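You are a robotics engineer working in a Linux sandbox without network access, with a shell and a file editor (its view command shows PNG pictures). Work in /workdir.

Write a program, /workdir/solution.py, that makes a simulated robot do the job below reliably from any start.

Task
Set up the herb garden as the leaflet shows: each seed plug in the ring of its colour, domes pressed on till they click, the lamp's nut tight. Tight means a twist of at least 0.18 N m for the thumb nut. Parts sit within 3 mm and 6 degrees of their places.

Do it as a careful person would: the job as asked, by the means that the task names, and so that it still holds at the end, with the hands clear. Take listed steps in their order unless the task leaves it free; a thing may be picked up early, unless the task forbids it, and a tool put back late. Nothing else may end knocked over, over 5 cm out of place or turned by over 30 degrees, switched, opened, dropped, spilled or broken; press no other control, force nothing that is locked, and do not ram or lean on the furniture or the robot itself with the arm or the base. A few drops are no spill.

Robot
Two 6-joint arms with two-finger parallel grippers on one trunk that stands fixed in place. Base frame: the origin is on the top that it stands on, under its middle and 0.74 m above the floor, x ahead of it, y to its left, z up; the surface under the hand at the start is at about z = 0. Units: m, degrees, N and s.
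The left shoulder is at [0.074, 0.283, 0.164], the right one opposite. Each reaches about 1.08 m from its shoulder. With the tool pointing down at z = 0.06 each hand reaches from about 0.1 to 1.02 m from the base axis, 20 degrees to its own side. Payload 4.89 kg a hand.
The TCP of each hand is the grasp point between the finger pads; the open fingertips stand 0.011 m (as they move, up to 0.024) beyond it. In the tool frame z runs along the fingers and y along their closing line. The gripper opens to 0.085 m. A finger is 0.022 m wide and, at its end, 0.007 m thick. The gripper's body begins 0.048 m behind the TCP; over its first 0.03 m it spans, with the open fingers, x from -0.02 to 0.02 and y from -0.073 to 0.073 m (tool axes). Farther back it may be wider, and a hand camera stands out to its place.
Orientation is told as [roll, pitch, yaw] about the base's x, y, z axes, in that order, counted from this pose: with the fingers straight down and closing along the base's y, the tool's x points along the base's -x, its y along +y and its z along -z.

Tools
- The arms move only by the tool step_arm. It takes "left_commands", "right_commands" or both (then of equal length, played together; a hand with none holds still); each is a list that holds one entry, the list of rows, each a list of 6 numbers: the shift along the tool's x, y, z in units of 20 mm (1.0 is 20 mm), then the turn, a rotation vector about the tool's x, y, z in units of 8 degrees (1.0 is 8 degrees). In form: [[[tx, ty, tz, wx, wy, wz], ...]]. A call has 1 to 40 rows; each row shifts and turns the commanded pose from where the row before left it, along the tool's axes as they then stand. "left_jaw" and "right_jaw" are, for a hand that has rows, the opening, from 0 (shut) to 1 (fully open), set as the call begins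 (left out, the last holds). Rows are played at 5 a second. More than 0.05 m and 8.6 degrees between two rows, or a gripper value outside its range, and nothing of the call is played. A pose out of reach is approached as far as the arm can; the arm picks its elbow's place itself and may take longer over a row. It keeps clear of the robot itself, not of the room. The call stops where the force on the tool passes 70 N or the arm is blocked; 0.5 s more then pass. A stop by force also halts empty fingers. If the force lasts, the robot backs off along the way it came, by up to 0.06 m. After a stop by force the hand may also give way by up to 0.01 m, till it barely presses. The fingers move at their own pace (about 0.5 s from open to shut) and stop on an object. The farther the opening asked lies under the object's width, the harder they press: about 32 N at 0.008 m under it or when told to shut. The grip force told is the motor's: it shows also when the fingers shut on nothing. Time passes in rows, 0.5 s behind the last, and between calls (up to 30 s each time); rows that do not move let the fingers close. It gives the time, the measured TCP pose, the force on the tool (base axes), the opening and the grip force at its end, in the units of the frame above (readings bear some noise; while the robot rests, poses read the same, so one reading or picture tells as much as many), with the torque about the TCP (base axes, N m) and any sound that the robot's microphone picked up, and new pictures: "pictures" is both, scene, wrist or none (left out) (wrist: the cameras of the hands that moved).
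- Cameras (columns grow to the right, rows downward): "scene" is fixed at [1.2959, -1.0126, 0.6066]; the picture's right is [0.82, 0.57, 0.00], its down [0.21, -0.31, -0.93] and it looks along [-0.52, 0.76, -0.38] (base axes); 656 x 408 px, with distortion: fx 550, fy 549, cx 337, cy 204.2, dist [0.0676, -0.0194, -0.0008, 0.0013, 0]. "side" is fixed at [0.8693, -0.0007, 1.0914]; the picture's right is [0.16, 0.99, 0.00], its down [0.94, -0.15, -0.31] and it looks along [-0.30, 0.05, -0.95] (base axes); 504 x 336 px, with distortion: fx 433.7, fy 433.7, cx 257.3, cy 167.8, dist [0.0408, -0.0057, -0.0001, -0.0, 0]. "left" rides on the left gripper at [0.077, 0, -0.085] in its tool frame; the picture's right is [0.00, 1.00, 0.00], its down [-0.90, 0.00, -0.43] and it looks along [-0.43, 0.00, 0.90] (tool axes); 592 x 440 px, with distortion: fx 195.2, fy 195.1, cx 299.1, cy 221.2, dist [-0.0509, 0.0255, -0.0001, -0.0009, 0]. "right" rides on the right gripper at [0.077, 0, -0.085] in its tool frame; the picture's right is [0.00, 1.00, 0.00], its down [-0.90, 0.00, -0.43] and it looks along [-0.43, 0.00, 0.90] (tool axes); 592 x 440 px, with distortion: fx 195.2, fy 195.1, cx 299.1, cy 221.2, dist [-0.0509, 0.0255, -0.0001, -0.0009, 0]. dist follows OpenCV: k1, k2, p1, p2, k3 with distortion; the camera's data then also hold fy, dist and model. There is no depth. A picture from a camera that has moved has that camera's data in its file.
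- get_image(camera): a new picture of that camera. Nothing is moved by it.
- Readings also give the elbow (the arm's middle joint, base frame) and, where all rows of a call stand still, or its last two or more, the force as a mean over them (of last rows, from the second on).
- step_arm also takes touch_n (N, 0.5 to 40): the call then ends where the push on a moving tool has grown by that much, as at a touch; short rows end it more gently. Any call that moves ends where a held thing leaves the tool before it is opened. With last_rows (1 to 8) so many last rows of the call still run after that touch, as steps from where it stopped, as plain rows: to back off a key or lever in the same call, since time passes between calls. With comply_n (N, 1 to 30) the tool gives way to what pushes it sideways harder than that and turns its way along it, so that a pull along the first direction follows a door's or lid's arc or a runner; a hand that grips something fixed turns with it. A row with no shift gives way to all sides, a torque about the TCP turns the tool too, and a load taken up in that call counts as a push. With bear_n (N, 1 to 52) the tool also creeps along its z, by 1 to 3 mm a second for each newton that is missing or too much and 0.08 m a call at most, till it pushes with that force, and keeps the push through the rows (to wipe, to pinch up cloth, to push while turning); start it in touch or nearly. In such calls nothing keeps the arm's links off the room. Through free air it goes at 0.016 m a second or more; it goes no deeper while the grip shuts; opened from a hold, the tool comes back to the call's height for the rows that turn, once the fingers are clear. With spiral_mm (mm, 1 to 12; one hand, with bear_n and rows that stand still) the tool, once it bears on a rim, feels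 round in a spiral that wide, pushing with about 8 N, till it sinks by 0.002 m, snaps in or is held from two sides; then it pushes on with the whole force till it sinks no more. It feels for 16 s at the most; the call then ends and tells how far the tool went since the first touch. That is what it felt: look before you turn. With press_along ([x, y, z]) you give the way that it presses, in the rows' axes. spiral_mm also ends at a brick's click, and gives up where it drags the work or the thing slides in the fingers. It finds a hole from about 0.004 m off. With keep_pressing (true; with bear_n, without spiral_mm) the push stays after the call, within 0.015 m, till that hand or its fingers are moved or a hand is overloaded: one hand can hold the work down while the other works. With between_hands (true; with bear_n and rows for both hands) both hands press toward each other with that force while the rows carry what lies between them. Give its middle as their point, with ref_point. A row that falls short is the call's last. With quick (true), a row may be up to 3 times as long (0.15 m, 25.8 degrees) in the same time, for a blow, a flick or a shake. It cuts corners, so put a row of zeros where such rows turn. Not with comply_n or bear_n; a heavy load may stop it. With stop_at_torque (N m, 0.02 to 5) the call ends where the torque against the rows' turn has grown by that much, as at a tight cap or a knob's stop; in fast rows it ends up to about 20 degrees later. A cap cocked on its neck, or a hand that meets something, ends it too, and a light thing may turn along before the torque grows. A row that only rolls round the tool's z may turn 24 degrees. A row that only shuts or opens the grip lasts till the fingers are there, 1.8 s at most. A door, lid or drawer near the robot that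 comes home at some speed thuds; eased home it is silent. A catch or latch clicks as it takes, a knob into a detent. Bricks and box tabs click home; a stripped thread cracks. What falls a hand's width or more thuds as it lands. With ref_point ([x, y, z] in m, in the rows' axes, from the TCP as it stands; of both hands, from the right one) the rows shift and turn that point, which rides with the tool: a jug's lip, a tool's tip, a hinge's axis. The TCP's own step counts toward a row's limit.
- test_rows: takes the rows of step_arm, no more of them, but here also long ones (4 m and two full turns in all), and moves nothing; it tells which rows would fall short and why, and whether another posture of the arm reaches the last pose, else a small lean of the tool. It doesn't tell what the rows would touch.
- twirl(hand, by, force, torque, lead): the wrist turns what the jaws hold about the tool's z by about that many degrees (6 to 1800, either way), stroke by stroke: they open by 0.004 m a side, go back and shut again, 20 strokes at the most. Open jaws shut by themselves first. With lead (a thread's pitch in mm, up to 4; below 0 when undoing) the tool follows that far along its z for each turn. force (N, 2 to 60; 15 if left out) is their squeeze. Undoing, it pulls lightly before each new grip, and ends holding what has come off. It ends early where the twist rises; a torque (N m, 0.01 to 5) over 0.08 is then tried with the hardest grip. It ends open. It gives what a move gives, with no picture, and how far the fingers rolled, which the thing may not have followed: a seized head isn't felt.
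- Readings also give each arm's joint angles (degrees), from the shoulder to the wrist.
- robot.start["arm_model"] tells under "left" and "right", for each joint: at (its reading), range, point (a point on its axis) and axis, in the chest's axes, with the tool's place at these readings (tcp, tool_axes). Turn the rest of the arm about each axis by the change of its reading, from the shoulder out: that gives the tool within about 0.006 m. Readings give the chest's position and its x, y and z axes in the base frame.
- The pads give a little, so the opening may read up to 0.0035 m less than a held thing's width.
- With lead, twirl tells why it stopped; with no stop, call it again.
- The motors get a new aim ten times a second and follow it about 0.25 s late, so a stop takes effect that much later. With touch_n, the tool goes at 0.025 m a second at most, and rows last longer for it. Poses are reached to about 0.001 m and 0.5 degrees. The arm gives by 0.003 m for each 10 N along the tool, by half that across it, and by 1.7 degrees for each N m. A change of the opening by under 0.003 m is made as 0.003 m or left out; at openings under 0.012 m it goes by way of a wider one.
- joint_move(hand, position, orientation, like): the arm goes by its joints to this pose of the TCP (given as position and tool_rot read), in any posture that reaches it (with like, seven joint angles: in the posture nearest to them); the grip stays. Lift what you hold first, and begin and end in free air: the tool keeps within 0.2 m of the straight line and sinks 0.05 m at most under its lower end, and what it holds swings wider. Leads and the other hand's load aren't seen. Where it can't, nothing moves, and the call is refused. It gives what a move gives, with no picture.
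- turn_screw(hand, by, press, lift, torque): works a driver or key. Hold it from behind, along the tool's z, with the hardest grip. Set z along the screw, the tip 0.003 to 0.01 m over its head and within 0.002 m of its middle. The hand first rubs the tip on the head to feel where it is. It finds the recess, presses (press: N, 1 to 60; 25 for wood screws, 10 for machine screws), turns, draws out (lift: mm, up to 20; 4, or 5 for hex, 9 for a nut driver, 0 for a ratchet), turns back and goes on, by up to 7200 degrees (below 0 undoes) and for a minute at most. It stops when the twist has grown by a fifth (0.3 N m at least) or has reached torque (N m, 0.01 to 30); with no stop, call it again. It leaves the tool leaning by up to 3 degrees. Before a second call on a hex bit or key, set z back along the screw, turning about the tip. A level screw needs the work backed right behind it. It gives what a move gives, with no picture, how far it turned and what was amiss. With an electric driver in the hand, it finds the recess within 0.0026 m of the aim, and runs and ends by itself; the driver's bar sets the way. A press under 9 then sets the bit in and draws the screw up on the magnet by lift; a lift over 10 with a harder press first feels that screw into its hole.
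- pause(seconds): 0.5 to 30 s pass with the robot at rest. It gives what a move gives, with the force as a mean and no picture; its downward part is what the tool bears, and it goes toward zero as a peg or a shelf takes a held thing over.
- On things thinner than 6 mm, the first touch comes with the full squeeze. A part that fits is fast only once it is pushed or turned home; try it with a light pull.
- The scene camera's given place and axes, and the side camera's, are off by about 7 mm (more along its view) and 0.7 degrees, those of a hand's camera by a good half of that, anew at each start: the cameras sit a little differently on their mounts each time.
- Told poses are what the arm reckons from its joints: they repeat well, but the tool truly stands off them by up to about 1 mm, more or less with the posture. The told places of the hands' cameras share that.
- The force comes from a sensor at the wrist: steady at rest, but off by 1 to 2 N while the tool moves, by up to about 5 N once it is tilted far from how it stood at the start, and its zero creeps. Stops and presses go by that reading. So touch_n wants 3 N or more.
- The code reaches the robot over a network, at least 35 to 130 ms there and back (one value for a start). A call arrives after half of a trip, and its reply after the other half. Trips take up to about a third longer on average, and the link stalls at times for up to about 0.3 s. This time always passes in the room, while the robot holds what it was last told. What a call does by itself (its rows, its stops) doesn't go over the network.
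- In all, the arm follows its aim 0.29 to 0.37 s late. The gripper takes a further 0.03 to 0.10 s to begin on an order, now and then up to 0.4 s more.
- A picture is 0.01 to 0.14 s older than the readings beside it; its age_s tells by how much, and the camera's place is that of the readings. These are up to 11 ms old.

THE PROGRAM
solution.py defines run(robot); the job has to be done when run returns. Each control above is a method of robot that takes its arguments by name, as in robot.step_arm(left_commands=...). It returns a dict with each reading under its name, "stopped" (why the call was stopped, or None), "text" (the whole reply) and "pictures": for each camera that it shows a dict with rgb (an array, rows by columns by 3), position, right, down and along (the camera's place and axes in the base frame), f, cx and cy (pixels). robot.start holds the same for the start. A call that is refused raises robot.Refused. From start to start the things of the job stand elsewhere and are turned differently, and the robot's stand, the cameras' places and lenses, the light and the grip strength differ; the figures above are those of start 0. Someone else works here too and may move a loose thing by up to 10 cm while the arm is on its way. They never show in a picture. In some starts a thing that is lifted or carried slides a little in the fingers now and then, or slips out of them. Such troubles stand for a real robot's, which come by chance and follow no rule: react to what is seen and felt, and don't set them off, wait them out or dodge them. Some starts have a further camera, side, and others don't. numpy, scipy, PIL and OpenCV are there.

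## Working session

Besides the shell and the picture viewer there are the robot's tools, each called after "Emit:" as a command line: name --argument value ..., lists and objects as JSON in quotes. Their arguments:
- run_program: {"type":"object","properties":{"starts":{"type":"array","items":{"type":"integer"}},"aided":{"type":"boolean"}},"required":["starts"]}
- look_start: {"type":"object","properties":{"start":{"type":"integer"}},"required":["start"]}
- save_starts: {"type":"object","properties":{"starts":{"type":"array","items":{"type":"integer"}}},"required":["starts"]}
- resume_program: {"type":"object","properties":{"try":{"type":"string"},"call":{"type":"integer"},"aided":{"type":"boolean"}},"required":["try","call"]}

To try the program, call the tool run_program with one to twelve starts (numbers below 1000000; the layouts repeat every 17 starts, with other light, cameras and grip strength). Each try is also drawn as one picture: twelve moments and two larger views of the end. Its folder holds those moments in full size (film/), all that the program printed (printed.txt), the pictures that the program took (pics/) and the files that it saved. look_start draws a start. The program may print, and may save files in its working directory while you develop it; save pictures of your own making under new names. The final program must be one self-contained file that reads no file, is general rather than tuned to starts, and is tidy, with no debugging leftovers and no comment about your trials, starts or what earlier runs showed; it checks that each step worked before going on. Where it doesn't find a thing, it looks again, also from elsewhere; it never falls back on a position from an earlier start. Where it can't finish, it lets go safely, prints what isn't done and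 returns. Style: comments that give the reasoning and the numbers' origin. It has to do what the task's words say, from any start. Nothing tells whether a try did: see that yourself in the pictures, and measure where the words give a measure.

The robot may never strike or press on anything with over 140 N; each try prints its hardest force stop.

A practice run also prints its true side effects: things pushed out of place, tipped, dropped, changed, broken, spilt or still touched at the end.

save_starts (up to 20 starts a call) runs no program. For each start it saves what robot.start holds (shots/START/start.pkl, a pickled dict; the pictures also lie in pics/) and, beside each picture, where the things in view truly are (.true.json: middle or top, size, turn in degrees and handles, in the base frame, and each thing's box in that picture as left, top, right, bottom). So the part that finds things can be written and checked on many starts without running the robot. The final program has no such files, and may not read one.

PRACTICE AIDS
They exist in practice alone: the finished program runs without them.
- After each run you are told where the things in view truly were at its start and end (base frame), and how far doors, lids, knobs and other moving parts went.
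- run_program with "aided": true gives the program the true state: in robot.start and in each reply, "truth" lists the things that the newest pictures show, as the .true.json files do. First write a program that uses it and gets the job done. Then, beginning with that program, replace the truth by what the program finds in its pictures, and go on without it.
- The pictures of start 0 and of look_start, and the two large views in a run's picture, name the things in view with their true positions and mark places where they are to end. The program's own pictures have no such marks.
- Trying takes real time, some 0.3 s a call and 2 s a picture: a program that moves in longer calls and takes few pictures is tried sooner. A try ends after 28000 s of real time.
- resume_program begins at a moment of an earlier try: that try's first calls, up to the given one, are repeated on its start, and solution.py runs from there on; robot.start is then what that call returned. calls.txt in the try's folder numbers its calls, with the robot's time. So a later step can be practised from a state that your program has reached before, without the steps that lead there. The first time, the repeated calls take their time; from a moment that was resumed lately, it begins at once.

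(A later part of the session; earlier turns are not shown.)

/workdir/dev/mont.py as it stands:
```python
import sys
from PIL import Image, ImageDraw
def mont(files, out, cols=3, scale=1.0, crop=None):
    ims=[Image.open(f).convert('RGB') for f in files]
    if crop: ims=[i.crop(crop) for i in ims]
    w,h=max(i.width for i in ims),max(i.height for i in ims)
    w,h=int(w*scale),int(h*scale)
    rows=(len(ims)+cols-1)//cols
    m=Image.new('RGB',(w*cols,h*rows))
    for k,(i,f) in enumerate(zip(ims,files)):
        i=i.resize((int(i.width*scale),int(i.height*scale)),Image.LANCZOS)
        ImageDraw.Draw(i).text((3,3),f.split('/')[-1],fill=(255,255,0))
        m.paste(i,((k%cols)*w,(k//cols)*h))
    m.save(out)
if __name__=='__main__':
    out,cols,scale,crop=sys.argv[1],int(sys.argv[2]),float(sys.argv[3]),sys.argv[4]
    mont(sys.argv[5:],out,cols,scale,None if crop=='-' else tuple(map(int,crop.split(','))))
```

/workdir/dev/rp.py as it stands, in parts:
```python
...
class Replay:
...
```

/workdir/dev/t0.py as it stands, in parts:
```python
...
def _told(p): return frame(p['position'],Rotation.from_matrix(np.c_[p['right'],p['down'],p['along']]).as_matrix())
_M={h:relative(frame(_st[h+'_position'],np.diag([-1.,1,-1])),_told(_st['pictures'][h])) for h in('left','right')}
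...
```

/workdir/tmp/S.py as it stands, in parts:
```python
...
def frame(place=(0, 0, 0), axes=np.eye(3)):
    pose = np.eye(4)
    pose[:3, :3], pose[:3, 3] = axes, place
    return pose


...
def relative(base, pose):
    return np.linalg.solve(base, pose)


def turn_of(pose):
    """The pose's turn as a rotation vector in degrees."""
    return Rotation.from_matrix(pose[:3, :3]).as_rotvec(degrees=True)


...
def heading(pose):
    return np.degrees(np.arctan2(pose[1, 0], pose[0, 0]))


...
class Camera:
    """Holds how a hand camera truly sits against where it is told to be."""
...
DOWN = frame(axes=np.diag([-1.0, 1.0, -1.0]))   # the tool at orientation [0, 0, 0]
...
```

View /workdir/tmp/a.png

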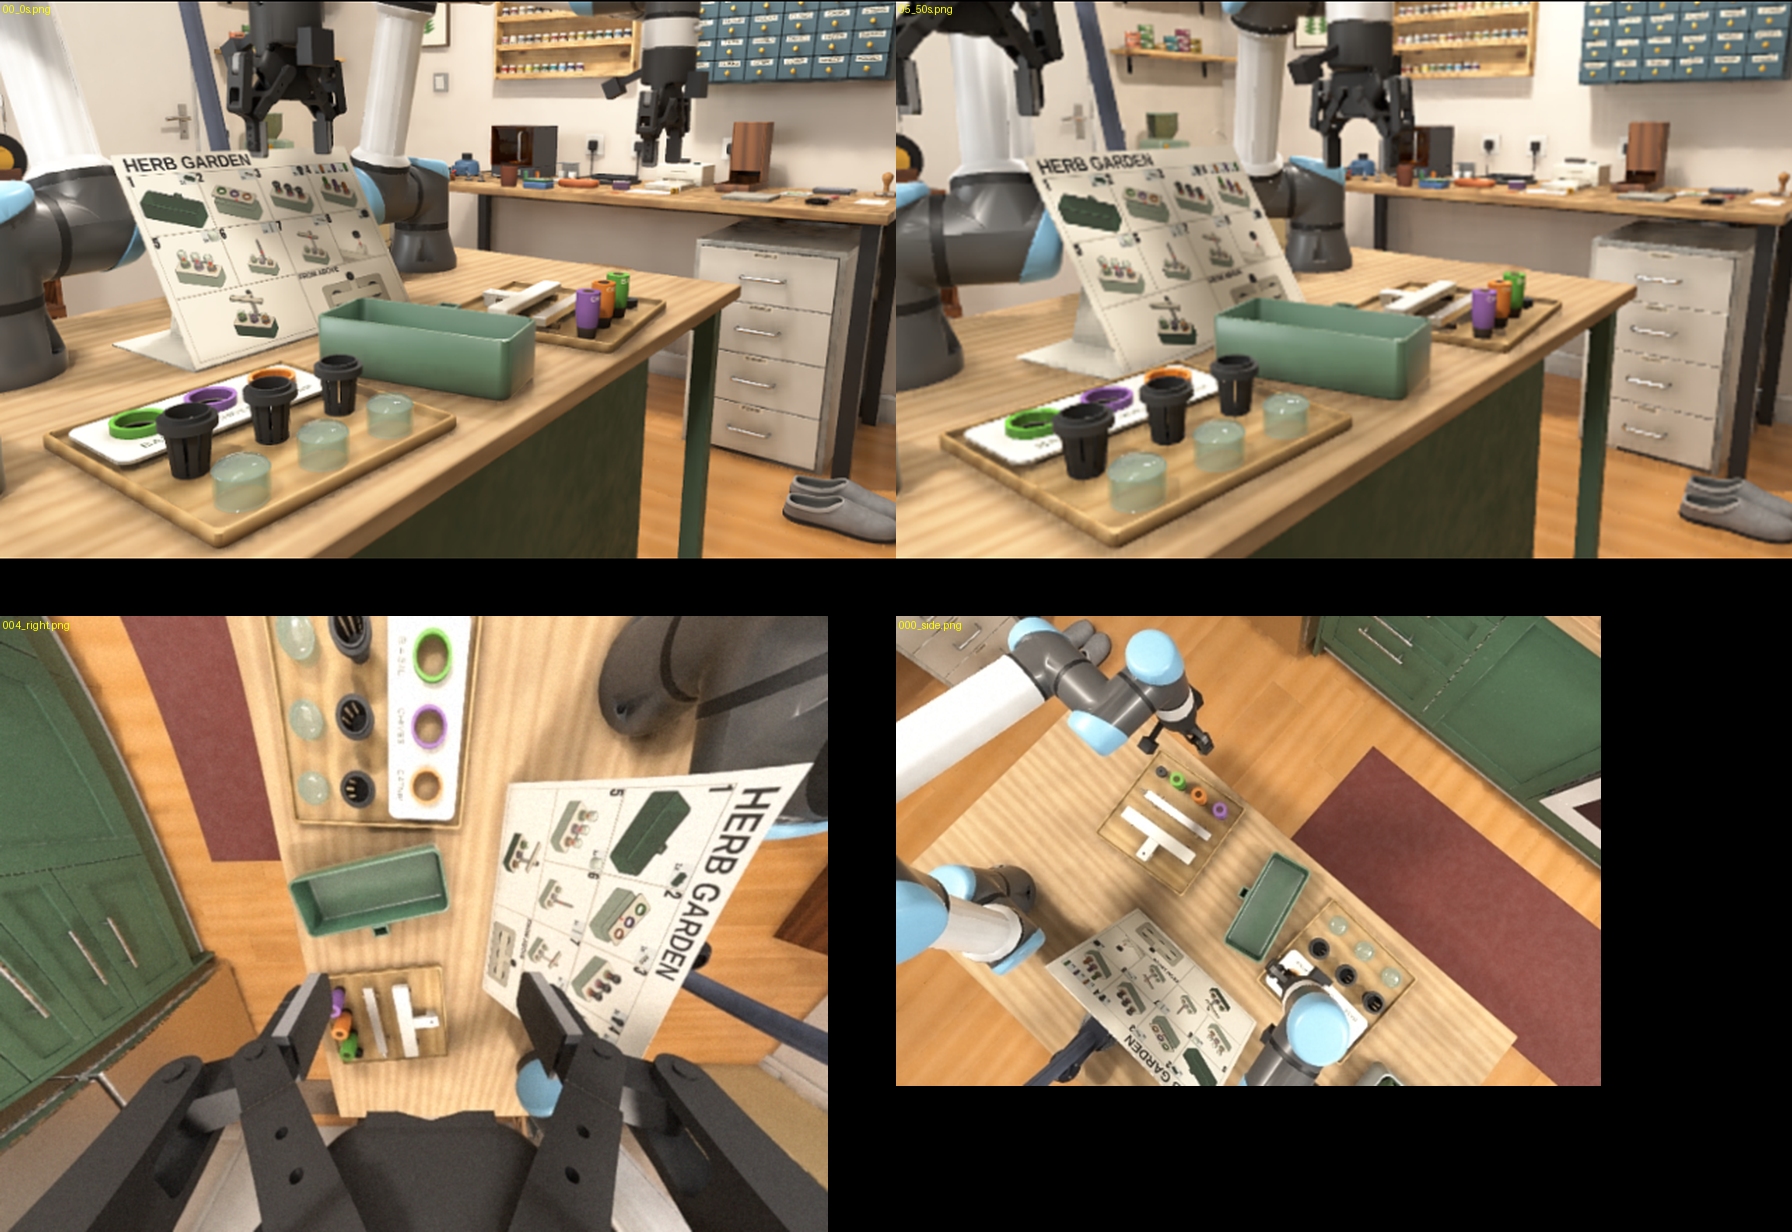

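```bash
cd /workdir/dev && for s in 4 9; do python3 rp.py 010_start$s 30 2>&1 | grep -v "^    #" | cut -c1-230 | head -24; done; python3 rp.py 010_start12 0 3,28,30,26 2 >/dev/null
```

```text
  search v3 ['leaflet (341.5 5.8 1.4) yaw 99.0 tilt 0.5']
  search v5 ['tank (530.2 -100.2 -3.2) yaw -157.7 tilt 0.4', 'tank (530.1 -100.2 -3.2) yaw -157.7 tilt 0.4', 'tank (530.1 -100.1 -3.1) yaw 22.3 tilt 0.4', 'tank (530.1 -100.1 -3.1) yaw 22.3 tilt 0.4']
  fit[0] calibrate v[7] 0.93 tank (529.1 -101.2 -0.0) yaw -157.7 tilt 0.0 moved [-1.1, -1.0, -0.0] err [1.4, 2.3, -0.5] true yaw -158 tilt 0 mount [-0.06  1.11 -2.02  0.06  0.21  0.1 ]
  fit[1] calibrate v[7, 9] 0.94 tank (530.0 -101.4 -0.0) yaw -157.7 tilt 0.0 moved [1.0, -0.2, -0.0] err [2.3, 2.1, -0.5] true yaw -158 tilt 0 mount [-0.01  1.58 -2.86  0.12  0.02 -0.  ]
  fit[2] calibrate v[7, 9, 11] 0.87 tank (527.9 -102.7 -0.0) yaw -157.3 tilt 0.0 moved [-2.1, -1.3, -0.0] err [0.3, 0.8, -0.5] true yaw -158 tilt 0 mount [ 1.2   0.28 -3.74  0.21  0.17 -0.38]
  fit[3] calibrate v[7, 9, 11, 13] 0.71 tank (527.9 -102.8 -0.0) yaw -157.2 tilt 0.0 moved [-0.0, -0.0, 0.0] err [0.2, 0.8, -0.5] true yaw -158 tilt 0 mount [ 1.17  0.4  -3.66  0.26  0.18 -0.4 ]
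  fit[4] calibrate v[16] 0.82 tank (522.8 -103.0 -0.0) yaw -157.7 tilt 0.0 moved [-5.2, -0.3, -0.0] err [-4.9, 0.5, -0.5] true yaw -158 tilt 0 mount [-0.81  0.48 -0.61  0.09  0.09  0.04]
  fit[5] calibrate v[16, 18] 0.86 tank (527.1 -102.0 -0.0) yaw -157.3 tilt 0.0 moved [4.3, 1.1, -0.0] err [-0.6, 1.6, -0.5] true yaw -158 tilt 0 mount [-3.05  0.46 -0.93 -0.22 -0.22 -0.27]
  fit[6] calibrate v[16, 18, 20] 0.63 tank (528.6 -103.4 -0.0) yaw -157.4 tilt 0.0 moved [1.5, -1.4, 0.0] err [0.9, 0.2, -0.5] true yaw -158 tilt 0 mount [-5.07 -0.05 -1.23 -0.13 -0.17 -0.26]
  fit[7] calibrate v[16, 18, 20, 22] 0.49 tank (528.3 -103.4 -0.0) yaw -157.3 tilt 0.0 moved [-0.2, -0.0, 0.0] err [0.7, 0.1, -0.5] true yaw -158 tilt 0 mount [-5.04  0.02 -1.32 -0.09 -0.14 -0.29]
Looking again: the tank is not where it was seen.
  search v25 ['tank (528.3 -104.3 0.1) yaw -157.2 tilt 0.3', 'tank (528.3 -104.3 0.1) yaw -157.2 tilt 0.3', 'tank (527.7 -104.2 -4.0) yaw 22.8 tilt 0.2', 'tank (527.6 -104.3 -4.0) yaw 22.8 tilt 0.2']
  fit[8] calibrate v[27] 0.92 tank (528.8 -101.6 -0.0) yaw -157.7 tilt 0.0 moved [0.4, 2.7, -0.0] err [1.1, 1.9, -0.5] true yaw -158 tilt 0 mount [ 0.08  0.49 -2.19  0.05  0.19  0.07]
  fit[9] calibrate v[27, 29] 0.94 tank (530.2 -103.2 -0.0) yaw -157.7 tilt 0.0 moved [1.4, -1.6, -0.0] err [2.5, 0.3, -0.5] true yaw -158 tilt 0 mount [-0.65 -0.12 -3.59  0.13  0.03  0.02]
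end of record
  search v3 ['leaflet (325.8 29.9 0.7) yaw 87.2 tilt 1.3', 'leaflet (325.8 29.8 0.7) yaw 87.2 tilt 1.3']
  search v5 ['tank (517.1 -29.8 -2.0) yaw 157.5 tilt 0.6', 'tank (517.1 -29.8 -2.0) yaw 157.5 tilt 0.6', 'tank (517.2 -29.4 -3.6) yaw -22.5 tilt 0.2', 'tank (517.2 -29.4 -3.8) yaw -22.5 tilt 0.2']
  fit[0] calibrate v[7] 0.92 tank (514.6 -27.7 -0.0) yaw 157.5 tilt 0.0 moved [-2.5, 2.1, -0.0] err [4.2, -1.2, -0.5] true yaw 158 tilt 0 mount [-0.4   0.7  -2.07 -0.23  0.45  0.22]
  fit[1] calibrate v[7, 9] 0.79 tank (513.9 -27.8 -0.0) yaw 157.2 tilt 0.0 moved [-0.7, -0.1, 0.0] err [3.5, -1.3, -0.5] true yaw 158 tilt 0 mount [-0.75 -0.38 -1.52 -0.36  0.6   0.25]
  fit[2] calibrate v[7, 9, 11] 0.67 tank (511.5 -26.8 -0.0) yaw 157.4 tilt 0.0 moved [-2.4, 1.1, 0.0] err [1.1, -0.2, -0.5] true yaw 158 tilt 0 mount [ 2.09 -0.58 -1.06 -0.48  0.52  0.19]
  fit[3] calibrate v[7, 9, 11, 13] 0.73 tank (511.6 -26.7 -0.0) yaw 157.4 tilt 0.0 moved [0.1, 0.1, -0.0] err [1.2, -0.1, -0.5] true yaw 158 tilt 0 mount [ 2.25 -0.49 -0.97 -0.48  0.48  0.12]
  fit[4] calibrate v[16] 0.99 tank (510.4 -27.7 -0.0) yaw 157.6 tilt 0.0 moved [-1.2, -1.1, -0.0] err [0.1, -1.2, -0.5] true yaw 158 tilt 0 mount [-0.16  2.9  -5.59  0.13 -0.05 -0.02]
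  fit[5] calibrate v[16, 18] 0.84 tank (510.5 -26.3 -0.0) yaw 157.6 tilt 0.0 moved [0.1, 1.4, 0.0] err [0.2, 0.2, -0.5] true yaw 158 tilt 0 mount [-0.42  1.26 -4.29 -0.37 -0.   -0.03]
  fit[6] calibrate v[16, 18, 20] 0.81 tank (511.9 -26.3 -0.0) yaw 157.5 tilt 0.0 moved [1.4, 0.0, 0.0] err [1.6, 0.2, -0.5] true yaw 158 tilt 0 mount [-1.61  1.85 -4.   -0.31 -0.04  0.02]
  fit[7] calibrate v[16, 18, 20, 22] 0.48 tank (511.3 -27.5 -0.0) yaw 157.5 tilt 0.0 moved [-0.6, -1.2, -0.0] err [1.0, -0.9, -0.5] true yaw 158 tilt 0 mount [-1.56  0.79 -4.69 -0.28  0.01  0.01]
Looking again: the tank is not where it was seen.
  search v25 ['tank (511.7 -27.2 -0.1) yaw 157.5 tilt 0.3', 'tank (511.7 -27.2 -0.2) yaw 157.5 tilt 0.3', 'tank (511.7 -26.9 -1.8) yaw -22.5 tilt 0.1', 'tank (511.7 -26.8 -2.3) yaw -22.5 tilt 0.1']
  fit[8] calibrate v[27] 0.91 tank (513.6 -27.4 -0.0) yaw 157.5 tilt 0.0 moved [1.9, -0.3, -0.0] err [3.3, -0.9, -0.5] true yaw 158 tilt 0 mount [ 0.36  0.99 -2.09 -0.19  0.49  0.23]
  fit[9] calibrate v[27, 29] 0.79 tank (513.3 -26.3 -0.0) yaw 157.2 tilt 0.0 moved [-0.3, 1.2, 0.0] err [3.0, 0.3, -0.5] true yaw 158 tilt 0 mount [ 0.05  0.9  -0.95 -0.38  0.59  0.25]
end of record
```

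View /workdir/tmp/a.png

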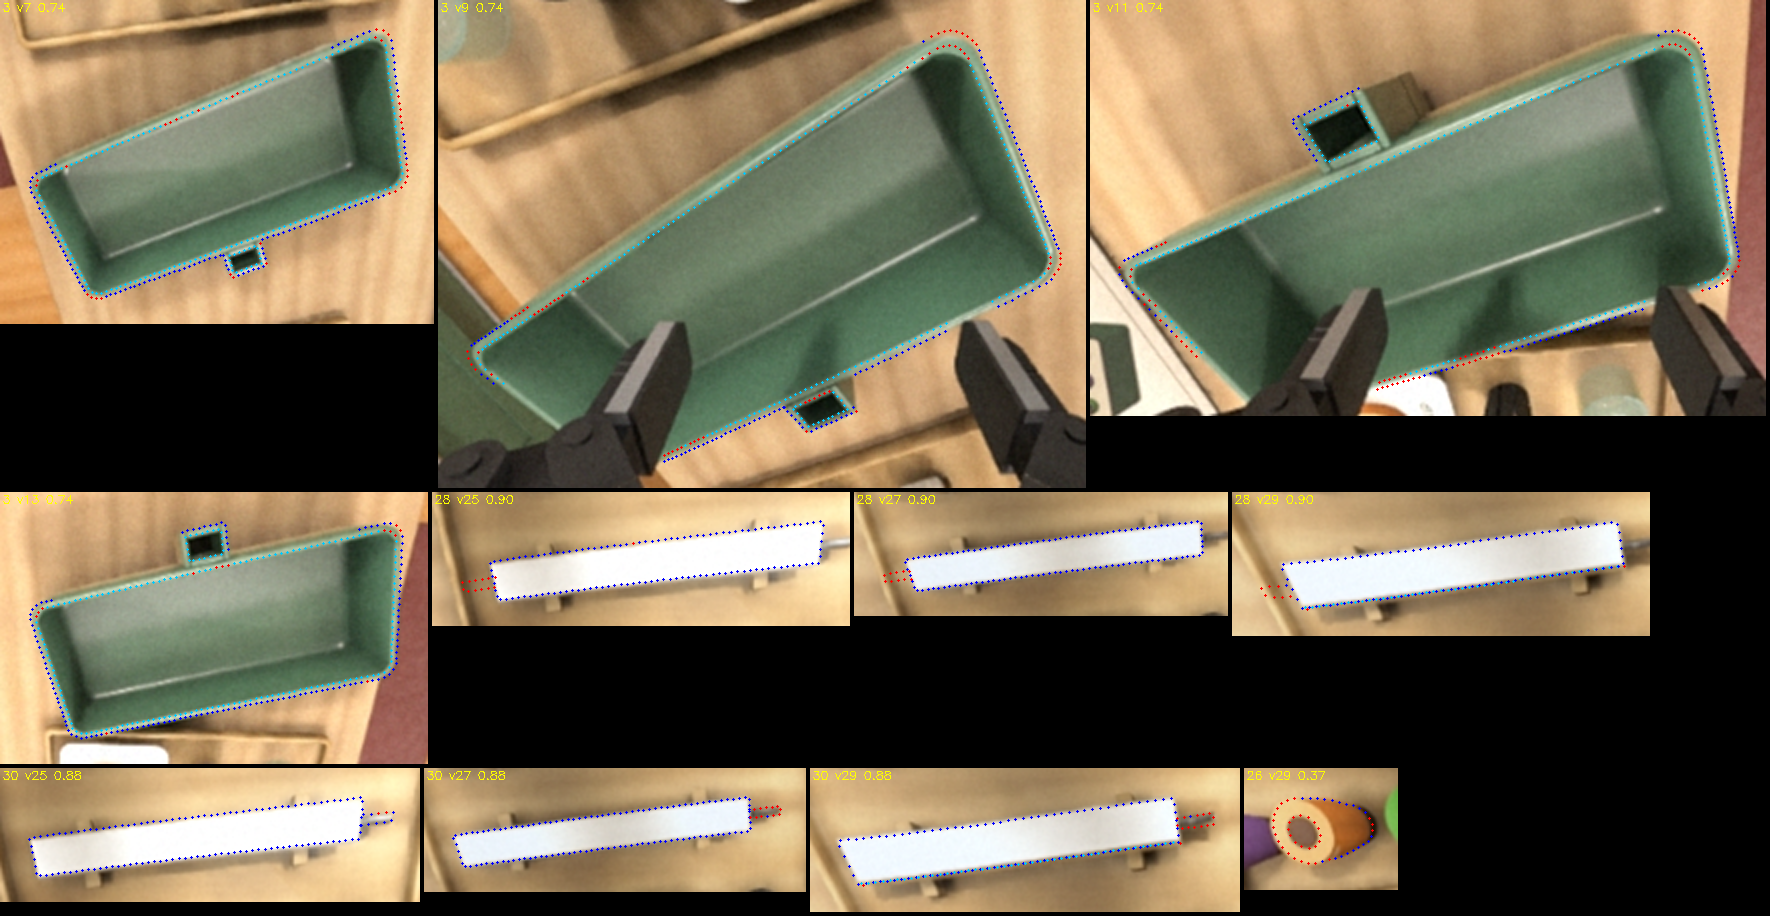

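```bash
cd /workdir/dev && python3 rp.py 010_start4 24 7 2 >/dev/null; cp ../tmp/a.png ../tmp/b.png; python3 rp.py 010_start9 24 7 2 >/dev/null; cd ..; python3 dev/mont.py tmp/c.png 1 1 - tmp/b.png tmp/a.png
```

```text
(no output)
```

View /workdir/tmp/c.png

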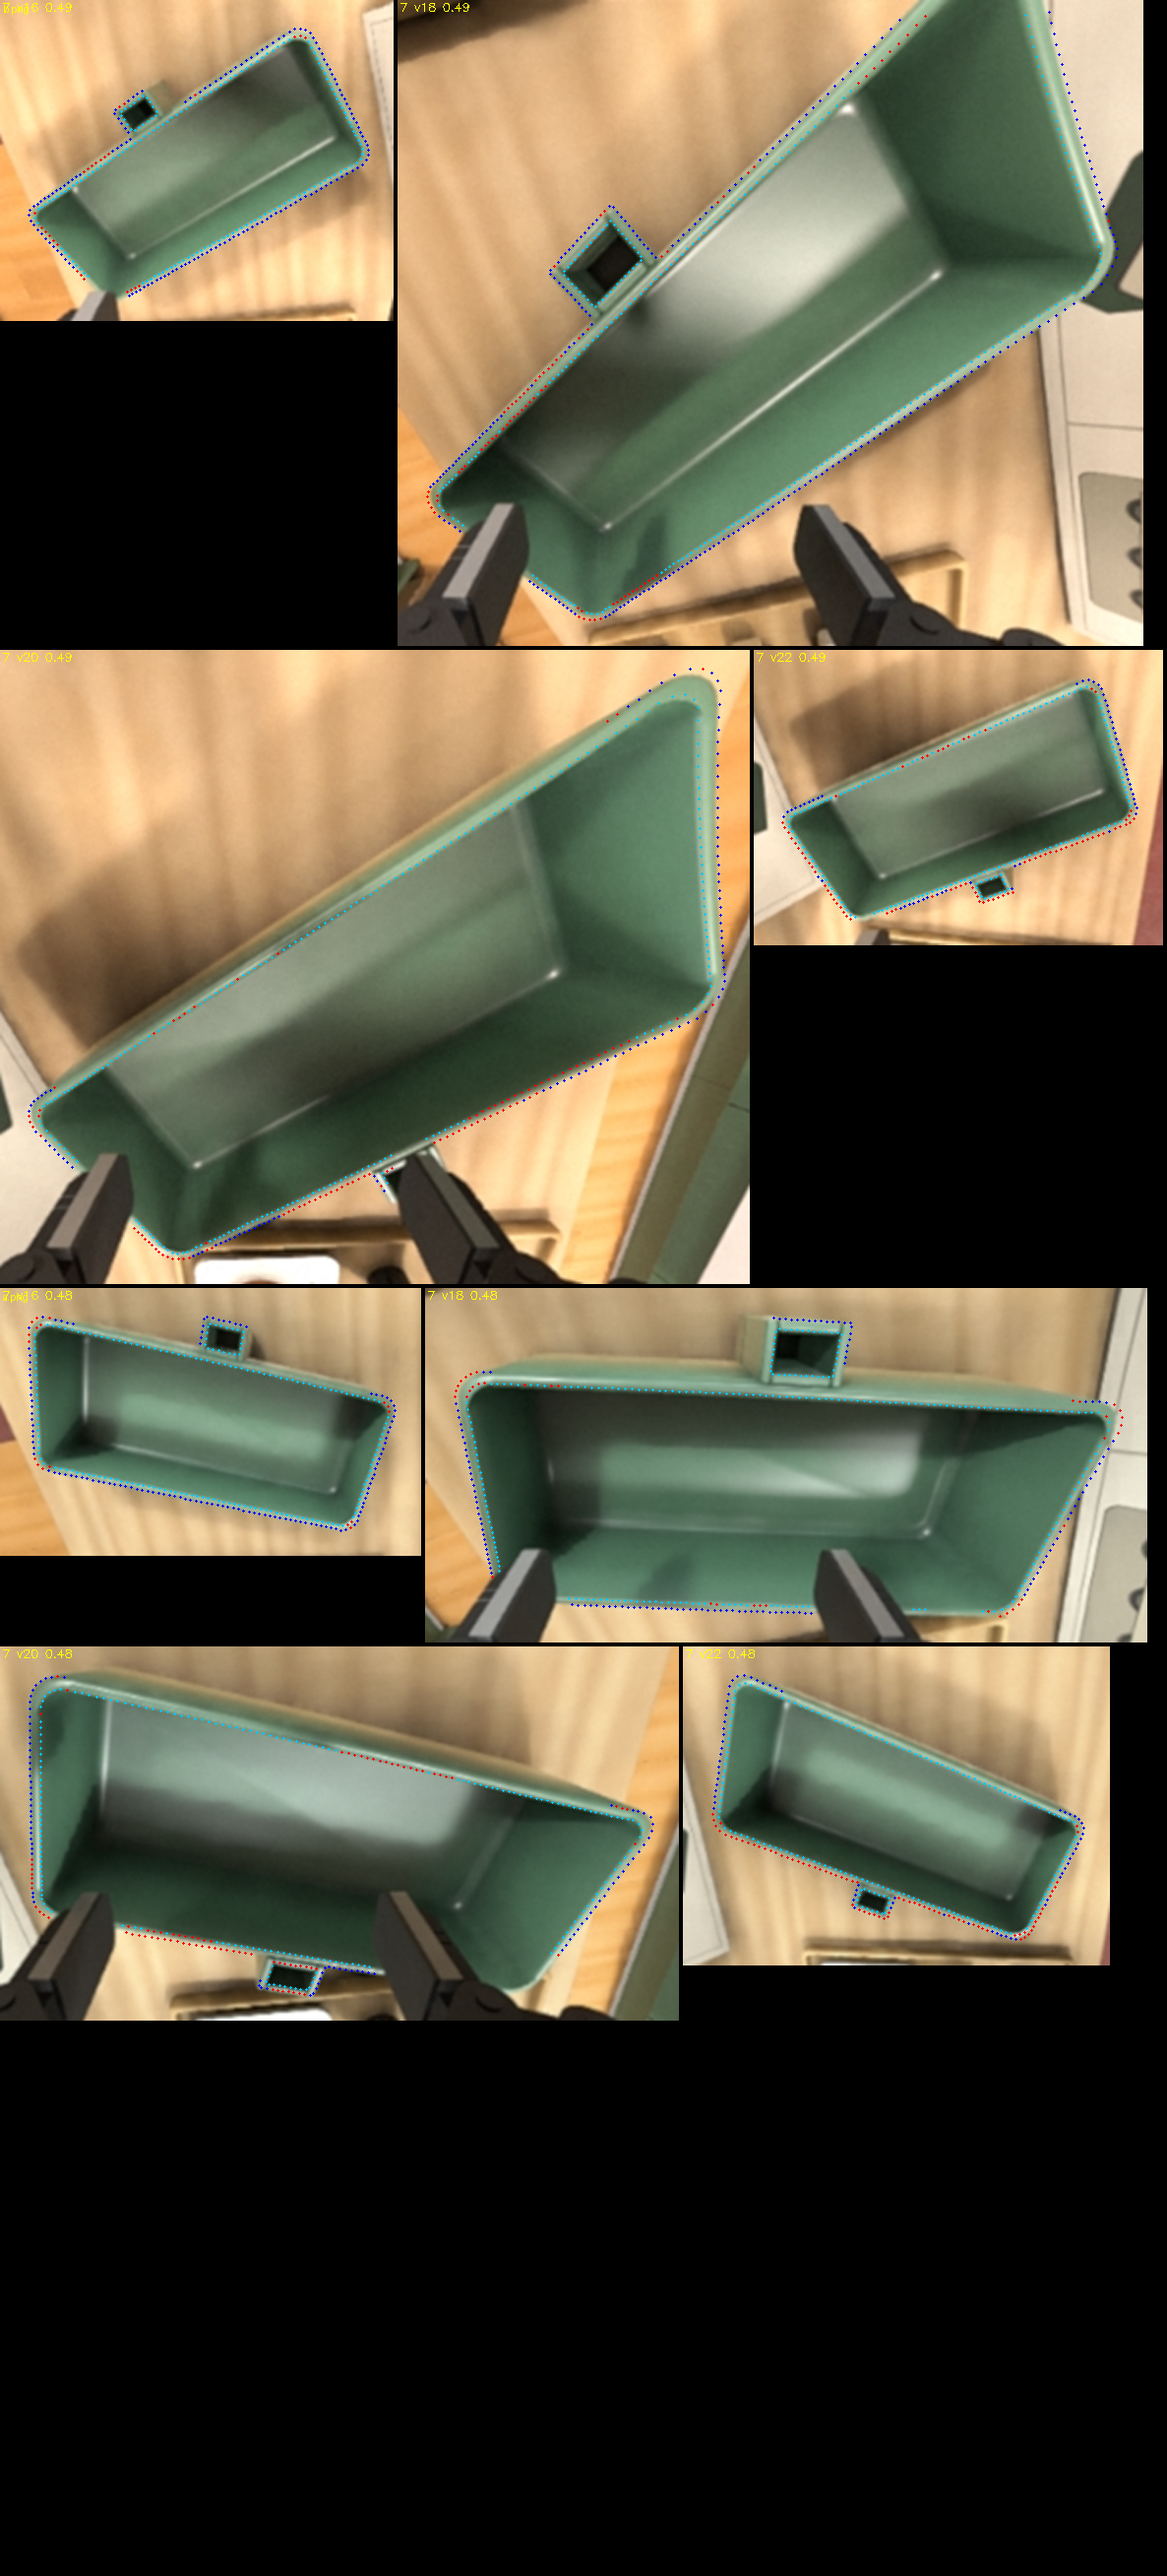

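```bash
cd /workdir/dev && cat > c1.py <<'E'
from rp import *
import rp
data=[]
for s in range(1,13):
    R=Replay(f'010_start{s}'); cams={'left':Camera(),'right':Camera()}; last=None; V=[]
    for i,(n,a,r,_) in enumerate(R.log):
        if n=='step_arm': last=r
        else:
            h=a['camera']; p=dict(r['pictures'][h],rgb=cv2.imread(R.files[i+1])[:,:,::-1].copy())
            tool=frame(last[h+'_position'],Rotation.from_euler('xyz',last[h+'_tool_rot'],degrees=True).as_matrix())@DOWN
            nxt=[x[2] for x in R.log[i+1:] if x[0]=='step_arm' and h+'_commands' not in x[1]][:1]
            V.append(dict(s=s,n=i+1,h=h,p=p,tool=tool,w=last[h+'_width'],truth=r.get('truth'),j=last[h+'_joint angles']))
    data.append(V)
pickle.dump(data,open('../tmp/views010.pkl','wb'))
from t0 import _told,_M
for V in data[:4]:
    for v in V[:12]:
        d=relative(v['tool'],_told(v['p'])@np.linalg.inv(_M[v['h']]))
        print(v['s'],v['n'],v['h'],np.round(d[:3,3]*1000,2),np.round(turn_of(d),2),v['p'].get('age_s'))
E
python3 c1.py
```

```text
1 3 right [-1.14 -0.48  0.08] [ 0.23  0.01 -0.11] 0.023
1 5 right [-1.56 -0.52 -0.18] [ 0.16 -0.01 -0.05] 0.041
1 7 right [-1.28 -0.76  0.14] [ 0.26  0.   -0.05] 0.035
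1 9 right [-1.61 -0.48 -0.19] [ 0.21  0.01 -0.07] 0.025
1 11 right [-0.47  1.2   0.07] [-0.08  0.   -0.04] 0.04
1 13 right [-0.61  1.56 -0.1 ] [-0.08 -0.04 -0.14] 0.033
1 16 left [-0.04 -0.63  0.06] [ 0.18 -0.08 -0.12] 0.031
1 18 left [-0.06 -0.88  0.26] [ 0.21 -0.05 -0.08] 0.02
1 20 left [-0.78  0.57 -0.26] [-0.03 -0.05 -0.08] 0.024
1 22 left [-0.75  0.43  0.03] [-0.12 -0.1  -0.12] 0.024
1 25 right [-2.08  0.81 -0.16] [ 0.12 -0.19 -0.12] 0.035
1 27 right [-2.18  1.01 -0.06] [ 0.1  -0.09 -0.1 ] 0.051
2 3 right [-0.49  0.72 -0.3 ] [ 0.06 -0.03  0.01] 0.024
2 5 right [-0.53  0.46  0.17] [0.11 0.01 0.01] 0.022
2 7 right [-0.73  0.85  0.01] [ 0.13 -0.02 -0.01] 0.046
2 9 right [-0.42  0.81  0.14] [ 0.04 -0.02 -0.02] 0.033
2 11 right [-1.82  0.07  0.19] [ 0.08  0.04 -0.07] 0.045
2 13 right [-2.04  0.15  0.21] [ 0.08  0.01 -0.01] 0.022
2 16 left [-0.23 -0.   -0.17] [ 0.08 -0.08 -0.07] 0.02
2 18 left [-0.15  0.27 -0.04] [ 0.08 -0.1  -0.03] 0.03
2 20 left [ 0.12 -0.61  0.38] [ 0.05 -0.01 -0.04] 0.019
2 22 left [-0.16 -0.44  0.25] [ 0.03 -0.01 -0.07] 0.032
2 25 right [-0.86 -0.21  0.14] [ 0.02  0.02 -0.01] 0.039
2 27 right [-0.87 -0.64  0.02] [ 0.07  0.02 -0.04] 0.041
3 3 right [-0.35  0.9   0.24] [ 0.07  0.   -0.16] 0.028
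3 5 right [-0.35  0.58  0.58] [ 0.03  0.11 -0.2 ] 0.025
3 7 right [-0.68  1.02  0.19] [ 0.09  0.07 -0.19] 0.042
3 9 right [-0.4   0.57 -0.05] [ 0.07  0.01 -0.21] 0.042
3 11 right [-1.61  0.29  0.2 ] [ 0.08 -0.1  -0.2 ] 0.03
3 13 right [-1.87  0.39  0.19] [ 0.09 -0.01 -0.15] 0.047
3 16 left [-0.3   0.49 -0.1 ] [ 0.02  0.01 -0.2 ] 0.039
3 18 left [-0.33  0.34  0.14] [ 0.07  0.   -0.11] 0.043
3 20 left [-0.23 -0.21 -0.34] [ 0.13 -0.12 -0.18] 0.034
3 22 left [-0.28 -0.47  0.13] [ 0.05 -0.05 -0.16] 0.041
3 25 right [-0.57 -0.14 -0.28] [ 0.11 -0.01 -0.09] 0.036
3 27 right [-0.27 -0.17  0.23] [ 0.14  0.05 -0.14] 0.043
4 3 right [-2.11  0.22  0.2 ] [ 0.14  0.03 -0.17] 0.021
4 5 right [-1.85  0.43 -0.08] [ 0.1  -0.03 -0.2 ] 0.039
4 7 right [-1.91  0.52  0.01] [ 0.07 -0.01 -0.12] 0.032
4 9 right [-1.92  0.67 -0.19] [ 0.13 -0.09 -0.19] 0.033
4 11 right [-0.31  0.63 -0.04] [-0.03  0.04 -0.15] 0.035
4 13 right [-0.3   0.74  0.13] [ 0.03 -0.   -0.2 ] 0.026
4 16 left [-0.3  -0.41 -0.05] [ 0.13 -0.08 -0.14] 0.024
4 18 left [-0.69 -0.42  0.04] [ 0.1  -0.12 -0.19] 0.048
4 20 left [-0.27  0.4  -0.11] [ 0.05 -0.01 -0.11] 0.034
4 22 left [-0.21  0.43  0.28] [ 0.05 -0.04 -0.22] 0.048
4 25 right [-2.11  0.32 -0.09] [ 0.09 -0.07 -0.12] 0.035
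4 27 right [-1.9   0.43  0.01] [ 0.07 -0.07 -0.14] 0.041
```

```bash
cd /workdir/dev && cat > c2.py <<'E'
from t0 import *
from t0 import _told
np.set_printoptions(suppress=True,linewidth=200)
def toolof(r,h): return frame(r[h+'_position'],Rotation.from_euler('xyz',r[h+'_tool_rot'],degrees=True).as_matrix())@DOWN
nom=frame((.077,0,-.085),np.c_[(0,1,0),(-np.cos(np.radians(25.5)),0,-np.sin(np.radians(25.5))),(-np.sin(np.radians(25.5)),0,np.cos(np.radians(25.5)))])
for s in range(8):
    st=pickle.load(open(f'../shots/{s}/start.pkl','rb'))
    for h in('right','left'):
        d=relative(toolof(st,h),_told(st['pictures'][h])); print(s,h,np.round(d[:3,3]*1000,2),np.round(turn_of(relative(nom,d)),2),end=' | ')
    print()
data=pickle.load(open('../tmp/views010.pkl','rb'))
for V in (data[0],data[3],data[8]):
    for v in V:
        d=relative(v['tool'],_told(v['p'])); print(v['s'],v['n'],v['h'],np.round(v['tool'][:3,3],3),'yaw %.0f'%heading(v['tool']@DOWN),np.round(d[:3,3]*1000,2),np.round(turn_of(relative(nom,d)),2))
print(v['p'].keys())
st,log=pickle.load(open('../runs/010_start1/record.pkl','rb')); print(log[1][2]['text']); print(log[2][2]['text'])
E
python3 c2.py
```

```text
0 right [ 77.9  -0.5 -84.7] [0.02 0.02 0.12] | 0 left [ 77.1   0.1 -84.8] [0.05 0.01 0.12] | 
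1 right [ 75.9   0.3 -84.6] [-0.09 -0.05 -0.02] | 1 left [ 76.5   -0.37 -84.7 ] [-0.15 -0.1   0.03] | 
2 right [ 77.15  -0.46 -84.63] [ 0.02 -0.02  0.12] | 2 left [ 77.1    0.13 -84.5 ] [ 0.03 -0.05  0.1 ] | 
3 right [ 77.2   -0.57 -84.9 ] [ 0.06 -0.02 -0.04] | 3 left [ 77.2   0.2 -84.8] [ 0.05 -0.03 -0.08] | 
4 right [ 76.4    1.07 -84.8 ] [-0.02  0.05 -0.1 ] | 4 left [ 76.5  -0.1 -84.5] [-0.04  0.04 -0.07] | 
5 right [ 77.4   -0.46 -84.4 ] [-0.05 -0.03  0.08] | 5 left [ 77.4    0.03 -84.4 ] [-0.04 -0.03  0.07] | 
6 right [ 75.85  -0.43 -84.73] [ 0.04  0.01 -0.13] | 6 left [ 76.95  -0.47 -84.73] [ 0.   -0.02 -0.03] | 
7 right [ 75.9   -0.33 -84.4 ] [ 0.05 -0.02  0.04] | 7 left [ 76.7  -0.5 -84.5] [-0.02 -0.1   0.06] | 
1 3 right [ 0.4  -0.18  0.42] yaw 90 [ 76.75  -0.78 -84.63] [ 0.02 -0.14 -0.08]
1 5 right [0.55 0.   0.3 ] yaw 80 [ 76.36  -0.85 -84.87] [ 0.01 -0.1   0.01]
1 7 right [ 0.484 -0.09   0.27 ] yaw 80 [ 76.62  -0.95 -84.57] [ 0.02 -0.19 -0.04]
1 9 right [ 0.57  -0.113  0.129] yaw 70 [ 76.28  -0.77 -84.9 ] [ 0.03 -0.13 -0.03]
1 11 right [ 0.496 -0.086  0.13 ] yaw -100 [ 77.42   0.54 -84.64] [0.02 0.11 0.12]
1 13 right [ 0.581 -0.113  0.269] yaw -90 [ 77.35   0.76 -84.74] [-0.02  0.15  0.03]
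1 16 left [ 0.482 -0.088  0.27 ] yaw 80 [ 77.18  -0.42 -84.63] [-0.03 -0.1  -0.06]
1 18 left [ 0.574 -0.111  0.13 ] yaw 70 [ 77.12  -0.57 -84.47] [-0.   -0.15 -0.04]
1 20 left [ 0.495 -0.092  0.13 ] yaw -100 [ 76.39   0.51 -85.  ] [0.01 0.08 0.06]
1 22 left [ 0.58  -0.114  0.27 ] yaw -90 [ 76.5    0.19 -84.64] [-0.05  0.17  0.07]
1 25 right [ 0.601 -0.22   0.22 ] yaw -0 [ 76.1    0.32 -84.6 ] [-0.17 -0.03 -0.04]
1 27 right [ 0.55  -0.341  0.22 ] yaw -0 [ 75.85   0.52 -84.63] [-0.07 -0.02 -0.01]
1 29 right [ 0.62  -0.44   0.219] yaw 0 [ 76.45   0.2  -84.57] [-0.16 -0.04  0.04]
1 32 left [0.619 0.2   0.219] yaw 0 [ 76.3   -0.46 -84.5 ] [-0.16 -0.09 -0.04]
1 34 left [0.56 0.28 0.22] yaw 0 [ 76.95  -0.15 -84.83] [-0.13 -0.05 -0.03]
1 36 left [0.64 0.36 0.22] yaw 0 [ 76.65  -0.4  -84.77] [-0.16 -0.1   0.01]
4 3 right [ 0.4  -0.18  0.42] yaw 90 [ 75.75  -0.32 -84.53] [ 0.04 -0.02 -0.09]
4 5 right [0.55  0.001 0.3  ] yaw 80 [ 76.1   -0.2  -84.74] [-0.01  0.02 -0.1 ]
4 7 right [ 0.484 -0.12   0.27 ] yaw 80 [ 76.01  -0.04 -84.67] [ 0.    0.01 -0.02]
4 9 right [ 0.566 -0.086  0.13 ] yaw 70 [ 76.11   0.12 -84.77] [-0.07 -0.02 -0.11]
4 11 right [ 0.494 -0.117  0.13 ] yaw -100 [ 77.53  -0.12 -84.8 ] [0.06 0.12 0.  ]
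4 13 right [ 0.573 -0.083  0.271] yaw -90 [ 77.61   0.02 -84.57] [ 0.02  0.08 -0.07]
4 16 left [ 0.483 -0.122  0.271] yaw 80 [ 76.92  -0.31 -84.74] [-0.03 -0.04 -0.06]
4 18 left [ 0.56  -0.088  0.13 ] yaw 70 [ 76.58  -0.43 -84.6 ] [-0.06  0.   -0.1 ]
4 20 left [ 0.49  -0.118  0.13 ] yaw -100 [ 76.84   0.42 -84.9 ] [ 0.04  0.01 -0.  ]
4 22 left [ 0.575 -0.084  0.27 ] yaw -90 [ 76.95   0.32 -84.47] [ 0.02  0.06 -0.1 ]
4 25 right [0.68 0.   0.3 ] yaw 80 [ 75.89  -0.22 -84.7 ] [-0.05 -0.   -0.03]
4 27 right [ 0.483 -0.124  0.27 ] yaw 80 [ 76.1   -0.16 -84.6 ] [-0.05  0.02 -0.04]
4 29 right [ 0.566 -0.086  0.131] yaw 70 [ 75.63  -0.02 -84.76] [-0.07 -0.01 -0.08]
4 31 right [ 0.492 -0.119  0.129] yaw -100 [ 77.94   0.05 -84.9 ] [ 0.08  0.08 -0.05]
4 33 right [ 0.574 -0.083  0.27 ] yaw -90 [ 77.65   0.03 -84.64] [ 0.01  0.15 -0.03]
4 36 left [ 0.484 -0.122  0.271] yaw 80 [ 76.61  -0.37 -84.53] [-0.06 -0.02 -0.11]
4 38 left [ 0.56  -0.088  0.129] yaw 70 [ 76.87  -0.6  -84.47] [-0.07 -0.03 -0.06]
4 40 left [ 0.489 -0.117  0.13 ] yaw -100 [ 77.23   0.34 -84.97] [ 0.03  0.04 -0.05]
4 42 left [ 0.575 -0.084  0.27 ] yaw -90 [ 77.1    0.19 -84.4 ] [ 0.01  0.07 -0.01]
4 45 right [ 0.601 -0.22   0.221] yaw 0 [ 76.64   0.92 -84.67] [-0.06  0.05 -0.03]
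4 47 right [ 0.549 -0.34   0.22 ] yaw -0 [ 76.41   1.24 -84.36] [-0.07  0.02 -0.01]
4 49 right [ 0.62  -0.44   0.219] yaw 0 [ 76.69   1.17 -84.93] [-0.01  0.07 -0.  ]
4 52 left [0.62  0.2   0.219] yaw -0 [ 76.4    0.06 -84.63] [-0.06  0.01 -0.06]
4 54 left [0.56  0.28  0.219] yaw 0 [ 76.55  -0.25 -84.77] [-0.07  0.08 -0.09]
4 56 left [0.64 0.36 0.22] yaw -0 [ 76.51  -0.01 -84.67] [-0.06  0.07 -0.09]
9 3 right [ 0.399 -0.18   0.42 ] yaw 90 [ 76.5   -0.48 -84.8 ] [ 0.09 -0.11 -0.06]
9 5 right [0.55 0.   0.3 ] yaw 80 [ 76.2   -0.68 -84.63] [ 0.08 -0.08 -0.08]
9 7 right [ 0.471 -0.01   0.27 ] yaw 80 [ 76.52  -0.45 -84.54] [ 0.03 -0.1  -0.15]
9 9 right [ 0.552 -0.043  0.13 ] yaw 70 [ 76.17  -0.72 -84.77] [ 0.06 -0.14 -0.06]
9 11 right [ 0.477 -0.012  0.13 ] yaw -100 [ 77.18   0.57 -84.33] [-0.05  0.12  0.02]
9 13 right [ 0.558 -0.046  0.269] yaw -90 [ 76.9    0.68 -84.7 ] [-0.03  0.12 -0.01]
9 16 left [ 0.466 -0.007  0.27 ] yaw 80 [ 77.01  -0.3  -84.7 ] [ 0.08 -0.09 -0.06]
9 18 left [ 0.547 -0.044  0.13 ] yaw 70 [ 77.21  -0.36 -84.53] [-0.03 -0.19 -0.07]
9 20 left [ 0.474 -0.011  0.13 ] yaw -100 [ 76.78   0.35 -84.7 ] [-0.06  0.18  0.02]
9 22 left [ 0.558 -0.046  0.27 ] yaw -90 [ 76.75   0.27 -84.77] [-0.04  0.14  0.06]
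9 25 right [0.678 0.001 0.301] yaw 80 [ 76.56  -0.45 -84.83] [ 0.   -0.14 -0.1 ]
9 27 right [ 0.465 -0.008  0.27 ] yaw 80 [ 76.15  -0.67 -84.67] [ 0.04 -0.14 -0.12]
9 29 right [ 0.551 -0.043  0.13 ] yaw 70 [ 76.5   -0.31 -84.53] [-0.02 -0.09 -0.04]
9 31 right [ 0.477 -0.01   0.13 ] yaw -100 [ 77.44   0.45 -84.36] [-0.03  0.14  0.07]
9 33 right [ 0.558 -0.046  0.27 ] yaw -90 [ 77.4    0.69 -84.6 ] [-0.04  0.11 -0.  ]
9 36 left [ 0.464 -0.007  0.27 ] yaw 80 [ 76.75  -0.27 -84.77] [ 0.05 -0.12 -0.08]
9 38 left [ 0.548 -0.042  0.13 ] yaw 70 [ 77.13  -0.31 -84.67] [ 0.01 -0.15 -0.11]
9 40 left [ 0.474 -0.009  0.13 ] yaw -100 [ 76.43   0.31 -84.5 ] [0.01 0.13 0.  ]
9 42 left [ 0.558 -0.047  0.27 ] yaw -90 [ 76.95   0.42 -84.87] [-0.03  0.17  0.08]
9 45 right [ 0.599 -0.219  0.222] yaw -0 [ 76.2    0.61 -84.5 ] [-0.15 -0.04 -0.  ]
9 47 right [ 0.551 -0.34   0.219] yaw 0 [ 75.9    0.08 -84.5 ] [-0.11 -0.03 -0.02]
9 49 right [ 0.62  -0.441  0.22 ] yaw -0 [ 76.05   0.26 -84.77] [-0.15 -0.03 -0.06]
9 52 left [0.622 0.2   0.22 ] yaw 0 [ 76.85  -0.03 -84.53] [-0.18 -0.07 -0.01]
9 54 left [0.56 0.28 0.22] yaw 0 [ 76.45  -0.13 -84.53] [-0.17 -0.05 -0.01]
9 56 left [0.64  0.36  0.219] yaw -0 [ 76.5   -0.38 -84.9 ] [-0.16  0.01 -0.07]
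dict_keys(['position', 'right', 'down', 'along', 'f', 'cx', 'cy', 'fy', 'dist', 'model', 'age_s', 'rgb'])
t: 10.0
left_position: [0.4501, 0.4998, 0.3301]
left_tool_rot: [0.0, 0.0, 0.1]
left_ft_force: [0.0, 0.3, 0.4]
left_moment: [-0.08, -0.02, 0.02]
left_width: 0.0851
left_finger_force: 0.0
left_joint angles: [-31.2, -16.0, 0.0, 106.1, 90.1, 90.0, -31.2]
left_elbow: [-0.0369, 0.3528, 0.5731]
right_position: [0.4, -0.1801, 0.4199]
right_tool_rot: [-0.1, -0.1, 89.9]
right_ft_force: [0.8, 0.0, 0.0]
right_moment: [0.02, 0.11, 0.0]
right_width: 0.0851
right_finger_force: 0.1
right_joint angles: [16.4, -12.3, 0.0, 90.1, 78.0, 89.9, -73.6]
right_elbow: [-0.0291, -0.4389, 0.5789]
right joints allow a turn about the tool's z of: [240.0, -100.0]
chest position: [-0.0001, 0.0001, 0.1639]
chest axes: [[1.0, 0.0, 0.0], [0.0, 1.0, 0.0], [0.0, 0.0, 1.0]]
taken
```

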